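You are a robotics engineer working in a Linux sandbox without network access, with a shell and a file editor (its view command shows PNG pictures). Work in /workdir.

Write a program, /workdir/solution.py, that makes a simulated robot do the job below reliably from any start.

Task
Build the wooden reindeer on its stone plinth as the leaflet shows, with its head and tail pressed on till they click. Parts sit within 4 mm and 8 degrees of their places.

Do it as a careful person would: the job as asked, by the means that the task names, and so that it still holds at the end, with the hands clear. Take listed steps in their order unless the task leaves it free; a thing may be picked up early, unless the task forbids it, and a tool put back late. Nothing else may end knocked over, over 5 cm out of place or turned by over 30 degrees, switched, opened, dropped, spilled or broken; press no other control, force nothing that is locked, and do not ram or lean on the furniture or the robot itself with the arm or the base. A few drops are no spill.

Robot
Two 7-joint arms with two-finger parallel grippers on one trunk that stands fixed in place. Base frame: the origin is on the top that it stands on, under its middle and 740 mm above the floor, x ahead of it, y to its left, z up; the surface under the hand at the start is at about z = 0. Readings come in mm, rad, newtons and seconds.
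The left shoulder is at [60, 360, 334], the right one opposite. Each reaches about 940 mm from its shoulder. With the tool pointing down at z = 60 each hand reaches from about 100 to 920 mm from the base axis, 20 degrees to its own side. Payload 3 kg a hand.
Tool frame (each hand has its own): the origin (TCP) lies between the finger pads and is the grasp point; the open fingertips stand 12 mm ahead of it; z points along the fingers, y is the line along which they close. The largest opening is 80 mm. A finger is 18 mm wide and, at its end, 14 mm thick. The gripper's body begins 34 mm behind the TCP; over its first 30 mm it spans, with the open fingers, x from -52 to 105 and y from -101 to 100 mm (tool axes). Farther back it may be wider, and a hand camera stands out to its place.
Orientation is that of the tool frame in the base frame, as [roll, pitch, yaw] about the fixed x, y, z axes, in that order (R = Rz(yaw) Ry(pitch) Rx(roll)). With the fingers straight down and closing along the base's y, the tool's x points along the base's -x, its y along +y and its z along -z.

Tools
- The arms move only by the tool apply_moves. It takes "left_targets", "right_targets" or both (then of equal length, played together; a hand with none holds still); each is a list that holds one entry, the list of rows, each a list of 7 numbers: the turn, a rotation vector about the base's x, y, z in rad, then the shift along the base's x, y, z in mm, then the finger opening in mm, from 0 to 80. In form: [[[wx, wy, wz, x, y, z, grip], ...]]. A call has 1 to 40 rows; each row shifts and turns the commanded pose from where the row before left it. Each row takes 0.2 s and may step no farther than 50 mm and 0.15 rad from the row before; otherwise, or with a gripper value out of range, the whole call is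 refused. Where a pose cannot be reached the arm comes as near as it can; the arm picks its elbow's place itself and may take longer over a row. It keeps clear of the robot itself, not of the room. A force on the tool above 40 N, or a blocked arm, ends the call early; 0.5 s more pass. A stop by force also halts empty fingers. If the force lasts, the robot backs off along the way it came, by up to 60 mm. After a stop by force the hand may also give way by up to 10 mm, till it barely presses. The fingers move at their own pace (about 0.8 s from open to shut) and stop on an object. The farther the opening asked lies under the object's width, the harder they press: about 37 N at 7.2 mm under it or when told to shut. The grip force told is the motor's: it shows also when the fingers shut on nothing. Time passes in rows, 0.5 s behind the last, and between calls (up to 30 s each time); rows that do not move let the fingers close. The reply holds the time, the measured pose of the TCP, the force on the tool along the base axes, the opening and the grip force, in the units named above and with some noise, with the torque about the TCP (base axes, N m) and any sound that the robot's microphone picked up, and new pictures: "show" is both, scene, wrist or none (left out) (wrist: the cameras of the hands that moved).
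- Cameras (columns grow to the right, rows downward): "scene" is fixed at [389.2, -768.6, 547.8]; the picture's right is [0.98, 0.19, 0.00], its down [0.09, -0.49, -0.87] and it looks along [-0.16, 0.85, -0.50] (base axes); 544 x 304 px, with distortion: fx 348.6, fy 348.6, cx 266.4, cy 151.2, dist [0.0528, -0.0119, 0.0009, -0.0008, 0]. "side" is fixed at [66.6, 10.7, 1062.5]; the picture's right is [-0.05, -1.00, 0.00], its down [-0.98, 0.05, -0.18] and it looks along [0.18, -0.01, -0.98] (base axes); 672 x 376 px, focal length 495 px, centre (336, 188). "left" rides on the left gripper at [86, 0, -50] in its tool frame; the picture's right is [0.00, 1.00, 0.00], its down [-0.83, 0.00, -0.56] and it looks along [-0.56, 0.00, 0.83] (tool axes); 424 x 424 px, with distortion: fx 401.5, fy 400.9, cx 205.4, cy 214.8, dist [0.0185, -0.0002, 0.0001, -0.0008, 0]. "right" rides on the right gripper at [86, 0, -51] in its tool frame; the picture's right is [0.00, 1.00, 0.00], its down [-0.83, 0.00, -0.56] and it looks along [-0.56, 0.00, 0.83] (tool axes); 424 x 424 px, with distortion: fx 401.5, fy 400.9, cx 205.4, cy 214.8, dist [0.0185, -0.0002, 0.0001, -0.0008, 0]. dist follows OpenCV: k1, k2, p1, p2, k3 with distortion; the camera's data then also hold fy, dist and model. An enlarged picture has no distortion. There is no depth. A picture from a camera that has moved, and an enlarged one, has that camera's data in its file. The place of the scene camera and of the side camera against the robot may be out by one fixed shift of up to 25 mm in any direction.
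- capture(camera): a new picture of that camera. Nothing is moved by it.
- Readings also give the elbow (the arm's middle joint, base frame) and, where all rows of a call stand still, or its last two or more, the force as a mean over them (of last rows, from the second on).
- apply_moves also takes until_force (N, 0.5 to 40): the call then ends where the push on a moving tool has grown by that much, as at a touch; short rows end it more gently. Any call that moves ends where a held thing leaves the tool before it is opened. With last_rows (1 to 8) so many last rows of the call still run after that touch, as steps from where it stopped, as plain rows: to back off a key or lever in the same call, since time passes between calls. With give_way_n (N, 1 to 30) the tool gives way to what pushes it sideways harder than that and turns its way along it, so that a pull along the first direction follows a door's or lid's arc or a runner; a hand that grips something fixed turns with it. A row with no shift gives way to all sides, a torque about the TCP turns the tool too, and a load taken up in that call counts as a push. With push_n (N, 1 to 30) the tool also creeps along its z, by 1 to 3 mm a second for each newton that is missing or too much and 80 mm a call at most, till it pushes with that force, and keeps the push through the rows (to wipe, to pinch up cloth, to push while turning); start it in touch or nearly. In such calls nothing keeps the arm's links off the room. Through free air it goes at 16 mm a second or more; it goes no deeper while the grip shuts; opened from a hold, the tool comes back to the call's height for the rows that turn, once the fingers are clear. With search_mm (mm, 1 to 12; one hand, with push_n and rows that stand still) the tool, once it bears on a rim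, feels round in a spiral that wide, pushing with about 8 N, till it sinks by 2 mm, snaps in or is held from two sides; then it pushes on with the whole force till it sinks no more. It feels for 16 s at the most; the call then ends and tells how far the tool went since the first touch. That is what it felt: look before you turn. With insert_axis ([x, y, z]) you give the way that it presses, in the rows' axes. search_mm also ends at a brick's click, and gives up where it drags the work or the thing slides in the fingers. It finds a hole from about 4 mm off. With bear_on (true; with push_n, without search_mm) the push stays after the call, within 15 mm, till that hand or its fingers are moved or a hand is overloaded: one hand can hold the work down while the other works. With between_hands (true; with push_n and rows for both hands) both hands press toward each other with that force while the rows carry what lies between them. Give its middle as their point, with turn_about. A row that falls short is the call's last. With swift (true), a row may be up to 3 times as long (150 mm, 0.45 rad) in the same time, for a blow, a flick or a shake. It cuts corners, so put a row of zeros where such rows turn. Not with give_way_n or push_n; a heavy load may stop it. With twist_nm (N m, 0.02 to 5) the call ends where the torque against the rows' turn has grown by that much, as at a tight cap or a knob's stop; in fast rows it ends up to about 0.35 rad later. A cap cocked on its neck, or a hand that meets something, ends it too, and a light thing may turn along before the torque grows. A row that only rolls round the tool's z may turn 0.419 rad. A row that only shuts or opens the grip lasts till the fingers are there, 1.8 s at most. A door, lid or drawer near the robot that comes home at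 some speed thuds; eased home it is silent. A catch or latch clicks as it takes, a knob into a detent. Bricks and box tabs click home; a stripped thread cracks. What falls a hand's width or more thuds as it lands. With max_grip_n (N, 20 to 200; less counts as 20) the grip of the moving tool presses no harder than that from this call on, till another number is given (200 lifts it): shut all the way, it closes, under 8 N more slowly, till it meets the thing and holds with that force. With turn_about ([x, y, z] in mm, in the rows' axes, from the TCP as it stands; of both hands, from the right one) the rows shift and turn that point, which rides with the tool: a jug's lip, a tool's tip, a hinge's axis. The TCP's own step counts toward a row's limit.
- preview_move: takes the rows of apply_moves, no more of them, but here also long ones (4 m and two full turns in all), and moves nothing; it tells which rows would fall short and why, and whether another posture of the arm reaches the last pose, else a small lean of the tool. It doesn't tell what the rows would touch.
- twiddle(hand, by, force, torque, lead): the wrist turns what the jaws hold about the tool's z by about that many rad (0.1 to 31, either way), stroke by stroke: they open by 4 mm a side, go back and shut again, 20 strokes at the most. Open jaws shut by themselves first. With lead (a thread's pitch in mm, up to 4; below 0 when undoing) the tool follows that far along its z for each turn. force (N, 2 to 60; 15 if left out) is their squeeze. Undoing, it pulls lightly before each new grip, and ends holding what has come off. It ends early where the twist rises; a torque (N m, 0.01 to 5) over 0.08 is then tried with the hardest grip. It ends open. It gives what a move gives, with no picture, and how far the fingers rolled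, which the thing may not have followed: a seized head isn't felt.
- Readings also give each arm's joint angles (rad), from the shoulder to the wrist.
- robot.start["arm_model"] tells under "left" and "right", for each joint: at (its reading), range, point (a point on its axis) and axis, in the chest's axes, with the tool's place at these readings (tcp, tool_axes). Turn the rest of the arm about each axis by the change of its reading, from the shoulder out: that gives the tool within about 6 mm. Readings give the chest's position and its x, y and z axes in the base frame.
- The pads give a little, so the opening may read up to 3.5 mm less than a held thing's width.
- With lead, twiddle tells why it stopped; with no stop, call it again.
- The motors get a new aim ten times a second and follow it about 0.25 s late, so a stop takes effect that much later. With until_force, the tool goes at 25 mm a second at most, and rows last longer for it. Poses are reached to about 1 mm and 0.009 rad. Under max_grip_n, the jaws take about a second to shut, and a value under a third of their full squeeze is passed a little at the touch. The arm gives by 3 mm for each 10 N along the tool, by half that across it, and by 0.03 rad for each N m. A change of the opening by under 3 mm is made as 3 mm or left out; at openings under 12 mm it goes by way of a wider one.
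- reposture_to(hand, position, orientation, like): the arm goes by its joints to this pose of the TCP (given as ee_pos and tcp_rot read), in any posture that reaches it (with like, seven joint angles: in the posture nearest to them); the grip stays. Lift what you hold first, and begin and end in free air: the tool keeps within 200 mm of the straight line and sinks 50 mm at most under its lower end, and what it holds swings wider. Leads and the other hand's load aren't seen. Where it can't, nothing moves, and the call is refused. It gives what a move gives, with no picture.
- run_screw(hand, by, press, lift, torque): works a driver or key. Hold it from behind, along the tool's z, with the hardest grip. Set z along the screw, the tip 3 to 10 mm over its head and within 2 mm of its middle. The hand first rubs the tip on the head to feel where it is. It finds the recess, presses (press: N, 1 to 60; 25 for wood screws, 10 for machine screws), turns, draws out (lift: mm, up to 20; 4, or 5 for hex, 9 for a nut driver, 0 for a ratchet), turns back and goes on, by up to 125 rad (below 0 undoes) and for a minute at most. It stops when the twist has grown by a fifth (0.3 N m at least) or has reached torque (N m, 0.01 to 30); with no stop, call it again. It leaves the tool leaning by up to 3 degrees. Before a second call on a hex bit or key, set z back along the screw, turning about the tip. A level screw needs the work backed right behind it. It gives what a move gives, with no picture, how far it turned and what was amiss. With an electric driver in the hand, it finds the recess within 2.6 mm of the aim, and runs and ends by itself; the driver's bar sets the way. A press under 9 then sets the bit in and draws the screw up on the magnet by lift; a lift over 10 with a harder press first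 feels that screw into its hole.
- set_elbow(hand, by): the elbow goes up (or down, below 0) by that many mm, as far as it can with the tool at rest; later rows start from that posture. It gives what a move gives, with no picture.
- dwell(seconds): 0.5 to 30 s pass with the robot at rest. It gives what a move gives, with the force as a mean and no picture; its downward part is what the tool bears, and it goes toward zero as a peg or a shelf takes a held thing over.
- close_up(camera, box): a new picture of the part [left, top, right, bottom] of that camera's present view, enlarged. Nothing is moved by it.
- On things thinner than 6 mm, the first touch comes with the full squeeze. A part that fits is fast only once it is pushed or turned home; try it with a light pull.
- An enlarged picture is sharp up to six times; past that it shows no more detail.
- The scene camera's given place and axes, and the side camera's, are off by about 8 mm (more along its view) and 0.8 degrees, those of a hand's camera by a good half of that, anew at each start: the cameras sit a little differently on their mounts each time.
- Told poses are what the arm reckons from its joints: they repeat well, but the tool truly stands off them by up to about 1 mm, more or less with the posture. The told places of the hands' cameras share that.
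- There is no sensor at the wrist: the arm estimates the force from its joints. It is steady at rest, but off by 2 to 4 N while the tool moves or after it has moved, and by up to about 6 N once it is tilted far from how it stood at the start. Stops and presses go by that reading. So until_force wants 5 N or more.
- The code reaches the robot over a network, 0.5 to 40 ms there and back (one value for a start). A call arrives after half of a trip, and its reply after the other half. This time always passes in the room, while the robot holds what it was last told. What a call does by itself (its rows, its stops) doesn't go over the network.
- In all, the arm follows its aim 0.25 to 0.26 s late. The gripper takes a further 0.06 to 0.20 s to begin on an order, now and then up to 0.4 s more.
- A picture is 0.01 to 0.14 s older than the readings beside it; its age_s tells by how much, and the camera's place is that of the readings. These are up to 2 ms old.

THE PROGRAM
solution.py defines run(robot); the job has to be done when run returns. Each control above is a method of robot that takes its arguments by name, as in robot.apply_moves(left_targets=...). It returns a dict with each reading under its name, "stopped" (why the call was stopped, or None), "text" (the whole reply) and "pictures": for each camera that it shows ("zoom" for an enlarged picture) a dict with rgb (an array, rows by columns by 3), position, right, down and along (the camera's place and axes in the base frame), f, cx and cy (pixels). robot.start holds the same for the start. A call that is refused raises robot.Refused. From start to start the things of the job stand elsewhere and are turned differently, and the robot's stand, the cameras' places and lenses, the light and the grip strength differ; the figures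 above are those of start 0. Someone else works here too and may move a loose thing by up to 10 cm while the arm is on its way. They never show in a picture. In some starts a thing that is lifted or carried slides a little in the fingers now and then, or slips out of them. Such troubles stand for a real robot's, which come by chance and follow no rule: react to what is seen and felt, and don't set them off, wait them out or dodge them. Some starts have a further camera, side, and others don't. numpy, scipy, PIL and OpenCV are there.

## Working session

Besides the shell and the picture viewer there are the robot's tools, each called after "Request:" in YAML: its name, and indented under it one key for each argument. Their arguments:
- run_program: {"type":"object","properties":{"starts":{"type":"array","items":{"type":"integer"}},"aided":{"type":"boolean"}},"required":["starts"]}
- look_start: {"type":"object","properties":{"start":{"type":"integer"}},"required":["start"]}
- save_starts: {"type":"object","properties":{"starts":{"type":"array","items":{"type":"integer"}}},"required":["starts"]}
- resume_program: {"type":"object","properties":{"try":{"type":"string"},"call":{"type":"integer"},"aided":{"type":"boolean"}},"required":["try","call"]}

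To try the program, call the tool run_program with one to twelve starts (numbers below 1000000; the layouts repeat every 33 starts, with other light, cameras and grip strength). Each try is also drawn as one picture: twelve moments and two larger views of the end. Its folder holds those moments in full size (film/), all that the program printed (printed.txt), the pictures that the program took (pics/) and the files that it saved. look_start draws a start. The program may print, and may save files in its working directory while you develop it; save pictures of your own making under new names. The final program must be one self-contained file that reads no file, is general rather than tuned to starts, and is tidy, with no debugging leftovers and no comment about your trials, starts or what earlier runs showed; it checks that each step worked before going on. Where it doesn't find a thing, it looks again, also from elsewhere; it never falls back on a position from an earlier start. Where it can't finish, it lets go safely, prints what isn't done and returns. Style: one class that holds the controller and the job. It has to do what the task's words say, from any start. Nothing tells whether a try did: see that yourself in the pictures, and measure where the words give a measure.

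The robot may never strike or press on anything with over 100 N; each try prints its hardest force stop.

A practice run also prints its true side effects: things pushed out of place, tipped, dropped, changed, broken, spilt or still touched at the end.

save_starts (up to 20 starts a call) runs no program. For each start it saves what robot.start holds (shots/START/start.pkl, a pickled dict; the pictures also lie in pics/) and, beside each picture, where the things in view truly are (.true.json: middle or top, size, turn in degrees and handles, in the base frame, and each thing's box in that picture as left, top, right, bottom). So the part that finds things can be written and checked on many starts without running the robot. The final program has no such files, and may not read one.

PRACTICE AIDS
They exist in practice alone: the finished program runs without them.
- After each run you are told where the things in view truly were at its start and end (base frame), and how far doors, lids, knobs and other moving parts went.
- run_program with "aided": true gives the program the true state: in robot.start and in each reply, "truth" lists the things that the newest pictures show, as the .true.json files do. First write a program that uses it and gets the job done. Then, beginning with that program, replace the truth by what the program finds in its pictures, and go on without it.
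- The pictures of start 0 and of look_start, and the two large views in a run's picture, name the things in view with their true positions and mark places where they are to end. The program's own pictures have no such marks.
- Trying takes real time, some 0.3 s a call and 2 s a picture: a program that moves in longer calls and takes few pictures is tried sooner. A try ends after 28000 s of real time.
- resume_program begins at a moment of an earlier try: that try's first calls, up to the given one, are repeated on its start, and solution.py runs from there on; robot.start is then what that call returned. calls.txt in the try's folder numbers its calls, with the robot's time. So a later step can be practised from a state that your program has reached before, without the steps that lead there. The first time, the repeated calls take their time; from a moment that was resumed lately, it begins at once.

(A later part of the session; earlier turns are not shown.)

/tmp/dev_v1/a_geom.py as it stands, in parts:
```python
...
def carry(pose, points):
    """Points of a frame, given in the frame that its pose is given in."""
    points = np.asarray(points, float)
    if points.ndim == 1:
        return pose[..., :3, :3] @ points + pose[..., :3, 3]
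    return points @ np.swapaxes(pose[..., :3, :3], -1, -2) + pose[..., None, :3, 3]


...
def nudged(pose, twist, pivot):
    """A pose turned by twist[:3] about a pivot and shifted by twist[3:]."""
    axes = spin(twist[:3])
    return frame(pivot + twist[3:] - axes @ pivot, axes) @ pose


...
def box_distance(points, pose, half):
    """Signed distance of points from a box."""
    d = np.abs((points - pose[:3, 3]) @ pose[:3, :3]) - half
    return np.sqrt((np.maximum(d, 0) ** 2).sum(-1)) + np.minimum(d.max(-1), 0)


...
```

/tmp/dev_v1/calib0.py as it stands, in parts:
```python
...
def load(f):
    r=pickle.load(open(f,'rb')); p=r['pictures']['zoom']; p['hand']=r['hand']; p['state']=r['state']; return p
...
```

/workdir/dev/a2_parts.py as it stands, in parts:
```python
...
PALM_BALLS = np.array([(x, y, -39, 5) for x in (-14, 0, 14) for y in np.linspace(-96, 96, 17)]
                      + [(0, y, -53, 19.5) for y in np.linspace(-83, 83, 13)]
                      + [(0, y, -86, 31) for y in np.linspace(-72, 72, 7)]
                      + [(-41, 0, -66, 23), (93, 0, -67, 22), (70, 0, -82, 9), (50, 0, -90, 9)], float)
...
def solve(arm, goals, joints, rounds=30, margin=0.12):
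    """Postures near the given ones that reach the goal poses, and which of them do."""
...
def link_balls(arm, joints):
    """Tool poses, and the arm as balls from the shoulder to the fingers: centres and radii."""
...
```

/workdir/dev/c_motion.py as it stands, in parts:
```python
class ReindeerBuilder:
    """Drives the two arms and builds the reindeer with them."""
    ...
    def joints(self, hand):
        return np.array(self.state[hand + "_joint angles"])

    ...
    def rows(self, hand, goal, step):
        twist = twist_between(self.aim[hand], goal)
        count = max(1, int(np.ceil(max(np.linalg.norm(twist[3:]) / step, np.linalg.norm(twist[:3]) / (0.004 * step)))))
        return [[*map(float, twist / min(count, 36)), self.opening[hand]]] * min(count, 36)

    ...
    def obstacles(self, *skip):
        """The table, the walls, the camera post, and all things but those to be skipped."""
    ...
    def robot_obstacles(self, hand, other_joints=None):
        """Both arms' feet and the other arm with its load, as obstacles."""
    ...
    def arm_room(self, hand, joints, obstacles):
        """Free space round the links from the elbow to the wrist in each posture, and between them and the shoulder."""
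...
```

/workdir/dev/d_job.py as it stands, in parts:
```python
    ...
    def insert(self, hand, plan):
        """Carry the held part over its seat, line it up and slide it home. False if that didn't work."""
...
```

```bash
cd /workdir && grep -n "STOP\|NOTE" runs/013_start69/trace.txt | cut -c1-200; grep -v "travel FAILED" runs/013_start69/trace.txt | awk '$1>=541' | grep -v "^ " | cut -c1-150 | head -24; rm -f /tmp/m.png; cd runs; python3 - <<'EOF'
import cv2,numpy as np
fs=['013_start67/d188_measure_body.jpg','013_start77/d350_seat_collar.jpg','013_start69/d116_measure_leg.jpg','013_start69/d403_seat_antler.jpg','013_start68/d048_inspect_leg.jpg','013_start69/d224_measure_body.jpg']
ims=[cv2.imread(f)[:, :848] for f in fs]
cv2.imwrite('/tmp/m.png',np.vstack([np.hstack(ims[k:k+2]) for k in range(0,6,2)]))
EOF
```

```text
79:     NOTE 343 [('heard', 'snap')]
162:     STOP 668 reposture_to stopped (right hand): the force on the tool passed its limit at 93 N (the readings are from after the stop); the commanded pose is now the measured one
163:     NOTE 668 [('stops so far', '1, the hardest at 93 N'), ('stopped (right hand)', 'the force on the tool passed its limit at 93 N (the readings are from after the stop); the commanded pose is no
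165:     STOP 669 reposture_to stopped (right hand): the force on the tool passed its limit at 55 N (the readings are from after the stop); the commanded pose is now the measured one
166:     NOTE 669 [('stops so far', '2, the hardest at 93 N'), ('stopped (right hand)', 'the force on the tool passed its limit at 55 N (the readings are from after the stop); the commanded pose is no
168:     NOTE 670 [('heard', 'pop, thud, thud, thud, thud'), ('stops so far', '2, the hardest at 93 N')]
169:     NOTE 672 [('stops so far', '2, the hardest at 93 N')]
170:     NOTE 673 [('stops so far', '2, the hardest at 93 N')]
171:     NOTE 674 [('stops so far', '2, the hardest at 93 N')]
172:     NOTE 676 [('stops so far', '2, the hardest at 93 N')]
173:     NOTE 677 [('stops so far', '2, the hardest at 93 N')]
174:     NOTE 679 [('stops so far', '2, the hardest at 93 N')]
175:     NOTE 681 [('stops so far', '2, the hardest at 93 N')]
176:     NOTE 682 [('stops so far', '2, the hardest at 93 N')]
177:     NOTE 684 [('stops so far', '2, the hardest at 93 N')]
178:     NOTE 685 [('stops so far', '2, the hardest at 93 N')]
179:     NOTE 686 [('stops so far', '2, the hardest at 93 N')]
182:     NOTE 688 [('stops so far', '2, the hardest at 93 N')]
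183:     NOTE 690 [('stops so far', '2, the hardest at 93 N')]
184:     NOTE 692 [('stops so far', '2, the hardest at 93 N')]
185:     NOTE 694 [('stops so far', '2, the hardest at 93 N')]
186:     NOTE 696 [('stops so far', '2, the hardest at 93 N')]
187:     NOTE 697 [('stops so far', '2, the hardest at 93 N')]
188:     NOTE 698 [('stops so far', '2, the hardest at 93 N')]
189:     NOTE 700 [('stops so far', '2, the hardest at 93 N')]
190:     NOTE 702 [('stops so far', '2, the hardest at 93 N')]
191:     NOTE 704 [('stops so far', '2, the hardest at 93 N')]
192:     NOTE 706 [('stops so far', '2, the hardest at 93 N')]
541 search: [385.3 -75.2  23.5] yaw 177.4 tilt 0.2
541 fit_part: antler FALSE (17s)
543 travel: FAILED left [-2.69  0.09 -0.59  2.77  0.57  1.61  0.11] 
543 travel: FAILED left [ 2.74 -0.03  0.35  2.8   0.66  1.52  0.69] 
543 travel: FAILED left [-2.09  0.16 -1.07  2.75  0.42  1.53 -1.09] 
543 travel: FAILED left [ 2.21 -0.04  0.76  2.88  0.78  1.39  1.28] 
543 look: FAILED 
545 travel: FAILED left [ 2.5   0.01  0.64  2.51  0.31  1.84 -0.28] 
545 travel: FAILED left [-2.   -0.75 -0.98  2.57  0.1   1.85  0.46] 
545 travel: FAILED left [ 1.91 -0.27  0.91  2.71  0.39  1.88 -0.47] 
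545 travel: FAILED left [ 2.49 -0.28  0.1   2.69  0.56  1.88  0.82] 
547 inspect: False left antler mid [ 31.5 558.7  28.5] [ 45.2 568.8   1.2] yaw 90.7 tilt 21.7 agree [0.04 0.12 0.35] (6s)
565 search: [385.3 -75.2  23.5] yaw 177.4 tilt 0.2
565 fit_part: antler FALSE (14s)
576 inspect: False right antler mid [ -39.  -433.    27.3] [ -28.3 -436.    -2.9] yaw 78.7 tilt 13.9 agree [0.05 0.16 0.12 0.03] 
594 search: [385.3 -75.2  23.5] yaw 177.4 tilt 0.2
594 fit_part: antler FALSE (15s)
602 inspect: False right antler mid [ 432.9 -186.1   48.1] [ 448.7 -194.1   21.3] yaw 56.6 tilt 4.3 agree [0.04 0.12 0.09 0.05] (4s)
620 search: [384.3 -72.6  22.3] yaw 177.3 tilt 0.0
620 fit_part: antler FALSE (15s)
638 search: [384.9 -75.4  23.6] yaw 177.3 tilt 0.1
638 fit_part: antler FALSE (12s)
649 inspect: False right antler mid [180.9 -88.2  10.2] [ 159.3 -111.5   14.5] yaw 124.1 tilt 112.7 agree [0.12 0.19 0.14 0.16] 
667 search: [384.9 -75.4  23.6] yaw 177.3 tilt 0.1
```

View /tmp/m.png

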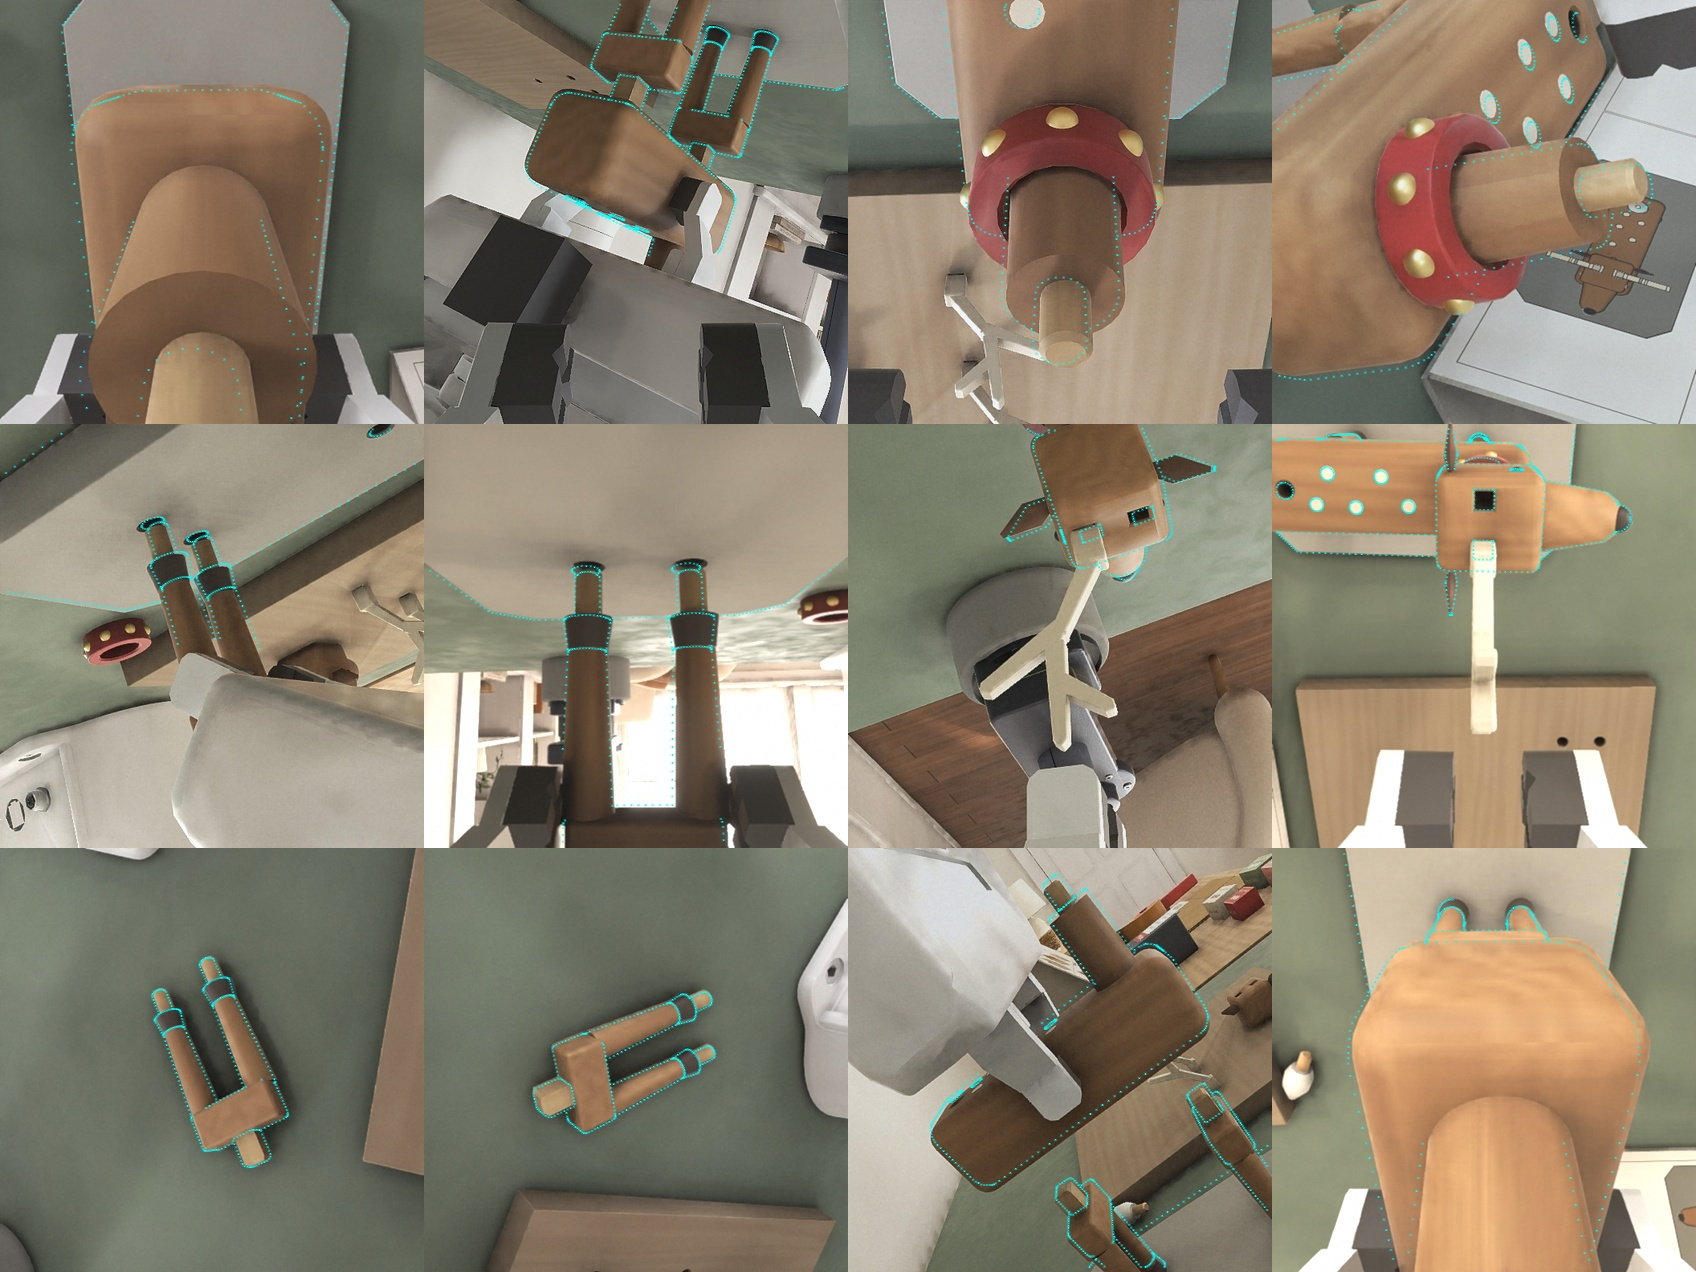

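```bash
cd /workdir && grep -v "travel: FAILED\|NOTE" runs/013_start69/trace.txt | sed -n '/^667 search/,$p' | cut -c1-150 | head -12; python3 - <<'EOF'
import sys; sys.path.insert(0,'/workdir/dev')
from data import *
L=pickle.load(open('runs/013_start69/log.pkl','rb'))
b=ReindeerBuilder(Record(start=L[0][2]))
for i in range(665,672):
    n,k,r=L[i]
    if n=='reposture_to':
        h=k['hand']; print(i,h,'to',np.round(k['position']),np.round(k['like'],2),'\n    got',r[h+'_ee_pos'],np.round(r[h+'_joint angles'],2),r[h+'_contact_force'],r['time_s'])
    else: print(i,n)
# how far do reached postures differ from the asked ones
import glob
for f in sorted(glob.glob('runs/013*/log.pkl')):
    L=pickle.load(open(f,'rb')); d=[]
    for i,(n,k,r) in enumerate(L):
        if n=='reposture_to' and isinstance(r,dict) and not r['stopped']:
            d.append((round(np.abs(np.array(r[k['hand']+'_joint angles'])-k['like']).max(),2),i))
    print(f,len(d),sorted(d)[::-1][:8])
EOF
```

```text
667 search: [384.9 -75.4  23.6] yaw 177.3 tilt 0.1
      tail [ 441. -194.    9.] tilt 92 sc 0.61
      antler [189. -80.  16.] tilt 1 sc 0.52 (14s)
667 fit_part: antler FALSE (16s)
     STOP 668 reposture_to stopped (right hand): the force on the tool passed its limit at 93 N (the readings are from after the stop); the commanded 
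     STOP 669 reposture_to stopped (right hand): the force on the tool passed its limit at 55 N (the readings are from after the stop); the commanded 
687 inspect: False right antler mid [350.  -93.2  37. ] [363.2 -97.6   8.1] yaw 60.7 tilt 10.1 agree [0.07 0.1 ] 
687 inspect: False right antler mid [350.  -93.2  37. ] [363.2 -97.6   8.1] yaw 60.7 tilt 10.1 agree [0.   0.   0.39 0.4  0.07 0.1 ] (4s)
706 search: [384.9 -75.4  23.6] yaw 177.3 tilt 0.1
      tail [ 441. -194.   11.] tilt 93 sc 0.70 (12s)
706 fit_part: antler FALSE (16s)
Traceback (most recent call last):
665 right to [ 301. -147.  390.] [ 0.41 -0.31  0.16  2.23  0.23  1.88 -0.15] 
    got [301.1, -146.9, 389.9] [ 0.42 -0.31  0.15  2.23  0.23  1.88 -0.15] [1.3, 2.6, 0.8] 976.4
666 close_up
667 right to [ 462. -360.  571.] [ 0.  -0.6  0.   2.1  0.   1.4  0. ] 
    got [462.9, -358.8, 570.8] [ 0.  -0.6 -0.   2.1  0.   1.4  0. ] [1.4, 1.6, -1.8] 978.5
668 right to [220.   2. 149.] [ 0.78  0.37  0.5   2.16 -0.34  1.5  -0.76] 
    got [366.1, -43.6, 263.6] [ 0.45  0.1   0.46  2.11 -0.25  1.5  -0.54] [1.7, 1.4, 14.9] 993.2
669 right to [195. -13. 160.] [0.38 0.08 0.75 2.46 0.13 1.12 1.17] 
    got [342.4, -27.3, 260.7] [ 0.47  0.09  0.48  2.12 -0.18  1.48 -0.35] [2.1, 1.7, 10.1] 994.5
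670 right to [172. -15. 160.] [0.41 0.07 0.82 2.47 0.   1.15 1.01] 
    got [171.8, -14.5, 160.3] [0.5  0.06 0.74 2.47 0.01 1.15 1.  ] [-1.1, -2.5, 1.2] 997.8
671 close_up
runs/013_start67/log.pkl 125 [(np.float64(0.21), 161), (np.float64(0.17), 47), (np.float64(0.16), 372), (np.float64(0.15), 106), (np.float64(0.14), 434), (np.float64(0.13), 339), (np.float64(0.13), 212), (np.float64(0.13), 192)]
runs/013_start68/log.pkl 199 [(np.float64(0.36), 277), (np.float64(0.23), 25), (np.float64(0.16), 42), (np.float64(0.15), 340), (np.float64(0.12), 328), (np.float64(0.11), 590), (np.float64(0.11), 536), (np.float64(0.11), 430)]
runs/013_start69/log.pkl 271 [(np.float64(0.21), 200), (np.float64(0.17), 406), (np.float64(0.14), 255), (np.float64(0.12), 648), (np.float64(0.12), 519), (np.float64(0.12), 361), (np.float64(0.12), 282), (np.float64(0.11), 160)]
runs/013_start77/log.pkl 216 [(np.float64(0.35), 307), (np.float64(0.21), 89), (np.float64(0.19), 201), (np.float64(0.17), 502), (np.float64(0.17), 258), (np.float64(0.15), 306), (np.float64(0.15), 256), (np.float64(0.13), 321)]
```

```bash
cd /workdir/runs; ls 013_start69 | grep -i "inspect_ant"; ls 013_start77 | grep inspect_leg; rm -f /tmp/m.png; python3 - <<'EOF'
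import cv2,numpy as np,glob
fs=sorted(glob.glob('013_start69/d491*'))[:1]+sorted(glob.glob('013_start69/d649*'))[:1]+sorted(glob.glob('013_start69/d547*'))[:1]+sorted(glob.glob('013_start68/d409*'))[:1]
ims=[cv2.imread(f)[:, :848] for f in fs]
cv2.imwrite('/tmp/m.png',cv2.resize(np.vstack([np.hstack(ims[k:k+2]) for k in range(0,4,2)]),None,fx=.75,fy=.75,interpolation=cv2.INTER_AREA))
EOF
```

```text
d362_inspect_antler.jpg
d409_inspect_antler.jpg
d491_inspect_antler.jpg
d522_inspect_antler.jpg
d547_inspect_antler.jpg
d576_inspect_antler.jpg
d602_inspect_antler.jpg
d649_inspect_antler.jpg
d687_inspect_antler.jpg
d048_inspect_leg.jpg
d073_inspect_leg.jpg
d100_inspect_leg.jpg
d131_inspect_leg.jpg
d154_inspect_leg.jpg
d205_inspect_leg.jpg
```

View /tmp/m.png

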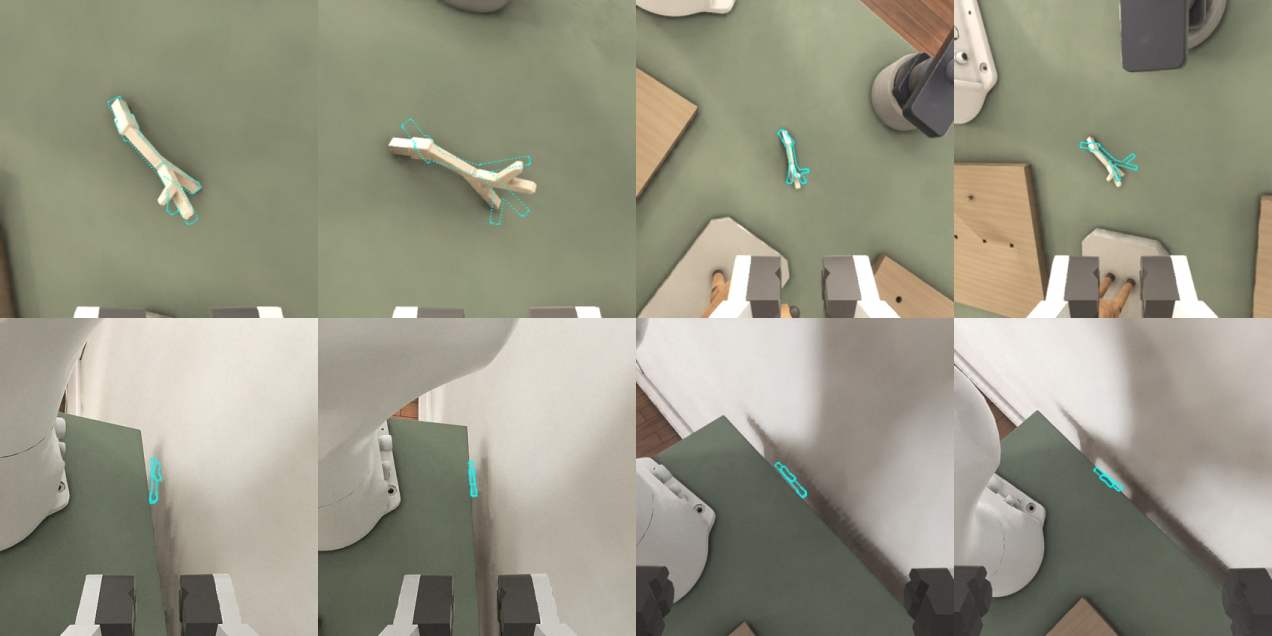

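```bash
cd /workdir && df -h . | tail -1; du -sh runs/013_start68; python3 - <<'EOF'
import sys; sys.path.insert(0,'/workdir/dev')
from data import *
def near(b,h,q):
    tool,c,r=link_balls(b.arms[h],q[None]); c=c[0]
    pb=carry(tool[0],PALM_BALLS[:,:3]); C=np.vstack([c[5:19],pb]); R=np.r_[r[5:19],PALM_BALLS[:,3]]
    names=['L%d'%i for i in range(5,19)]+['P%s'%p[:3].round() for p in PALM_BALLS]
    obs=b.robot_obstacles(h)+b.obstacles()[4:8]; out=[]
    for k,(p,hf,s) in enumerate(obs):
        d=box_distance(C,p,hf)-R-s; out.append((round(d.min()),names[d.argmin()],p[:3,3].round()))
    return sorted(out,key=lambda x:x[0])[:3]
L=pickle.load(open('runs/013_start68/log.pkl','rb'))
b=ReindeerBuilder(Record(start=L[0][2]))
for i,(n,k,r) in enumerate(L):
    if isinstance(r,dict) and 'left_ee_pos' in r: b.state=r
    if n=='preview_move':
        h='left' if 'left_targets' in k else 'right'; rows=np.array(k[h+'_targets'][0]); t=b.tool(h); 
        g=nudged(t,rows[:4,:6].sum(0),t[:3,3]); q=solve(b.arms[h],g[None],b.joints(h)[None])[0][0]
        if 'short' in r['text']: print(i,r['text'][:420]); print('   at start',near(b,h,b.joints(h))); print('   at goal',near(b,h,q))
        elif near(b,h,q)[0][0]<40: print(i,'ok',near(b,h,q)[:2])
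L=pickle.load(open('runs/013_start69/log.pkl','rb'))
for i in (64,65,66):
    n,k,r=L[i]
    if isinstance(r,dict) and 'left_ee_pos' in r: b.state=r
    print(i,n,np.round(k.get('position',0)),np.round(k.get('like',0),2))
q=np.array(L[66][1]['like']); print(near(b,'right',q), b.arm_room('right',q[None],[]), b.arms['right'].low,b.arms['right'].high)
EOF
```

```text
/dev/vda        252G  2.6G   79G   4% /
139M	runs/013_start68
54 ok [(36, 'P[ 14.  96. -39.]', array([-10.,   0.,  30.])), (41, 'L11', array([-92.,   0., 750.]))]
215 left hand would fall short: row 1, 2, 3, 4 (row 1: the arm would meet the robot's body; short by 8.0 mm and 0.0 rad; no clear posture reaches the last pose from here; it does with the tool turned by [-0.262, -0.017, 0.052] rad about the base axes)
   at start [(30, 'P[ 14. -96. -39.]', array([  60., -360.,  145.])), (32, 'P[ 14. -96. -39.]', array([  60., -360.,   75.])), (44, 'P[  0. -72. -86.]', array([  60., -360.,  210.]))]
   at goal [(7, 'P[ 14. -96. -39.]', array([  60., -360.,   75.])), (21, 'P[ 14. -96. -39.]', array([  60., -360.,   10.])), (26, 'P[  0. -72. -86.]', array([  60., -360.,  145.]))]
229 left hand would fall short: row 1, 2, 3, 4 (row 1: the arm would meet the robot's body; short by 11.0 mm and 0.017 rad; no clear posture reaches the last pose from here; it does with the tool turned by [-0.262, -0.017, 0.052] rad about the base axes)
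   at start [(28, 'P[-14.  96. -39.]', array([  60., -360.,  145.])), (29, 'P[-14.  96. -39.]', array([  60., -360.,   75.])), (42, 'P[  0.  72. -86.]', array([  60., -360.,  210.]))]
   at goal [(5, 'P[-14.  96. -39.]', array([  60., -360.,   75.])), (19, 'P[-14.  96. -39.]', array([  60., -360.,   10.])), (26, 'P[  0.  72. -86.]', array([  60., -360.,  145.]))]
243 ok [(28, 'P[ 14. -96. -39.]', array([  60., -360.,   75.])), (37, 'P[ 14. -96. -39.]', array([  60., -360.,   10.]))]
335 left hand would fall short: row 2, 3, 4 (row 2: the arm would meet the robot's body; short by 6.0 mm and 0.0 rad; another posture of the arm reaches the last pose)
   at start [(33, 'P[ 93.   0. -67.]', array([  60., -360.,  210.])), (34, 'P[ 93.   0. -67.]', array([  60., -360.,  145.])), (57, 'P[ 93.   0. -67.]', array([  60., -360.,   75.]))]
   at goal [(8, 'P[ 93.   0. -67.]', array([  60., -360.,  145.])), (17, 'P[ 93.   0. -67.]', array([  60., -360.,   75.])), (29, 'P[ 93.   0. -67.]', array([  60., -360.,  210.]))]
64 reposture_to [244. 138. 213.] [ 0.9   0.15  0.36  2.2  -0.25  0.89 -0.05]
65 reposture_to [312.   7. 359.] [ 0.98 -0.39  0.21  2.5  -0.76  1.03 -1.23]
66 reposture_to [336. -71. 130.] [ 1.27  0.06 -0.18  2.77 -1.81  0.93 -3.49]
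[(61, 'L14', array([-92.,   0., 750.])), (84, 'L15', array([ 0.,  0., 82.])), (106, 'L5', array([ -65.,    0., 1140.]))] [40.] [-2.86 -1.73 -2.86  0.1  -2.86 -0.58 -3.65] [2.86 1.73 2.86 3.04 2.86 3.12 2.08]
```

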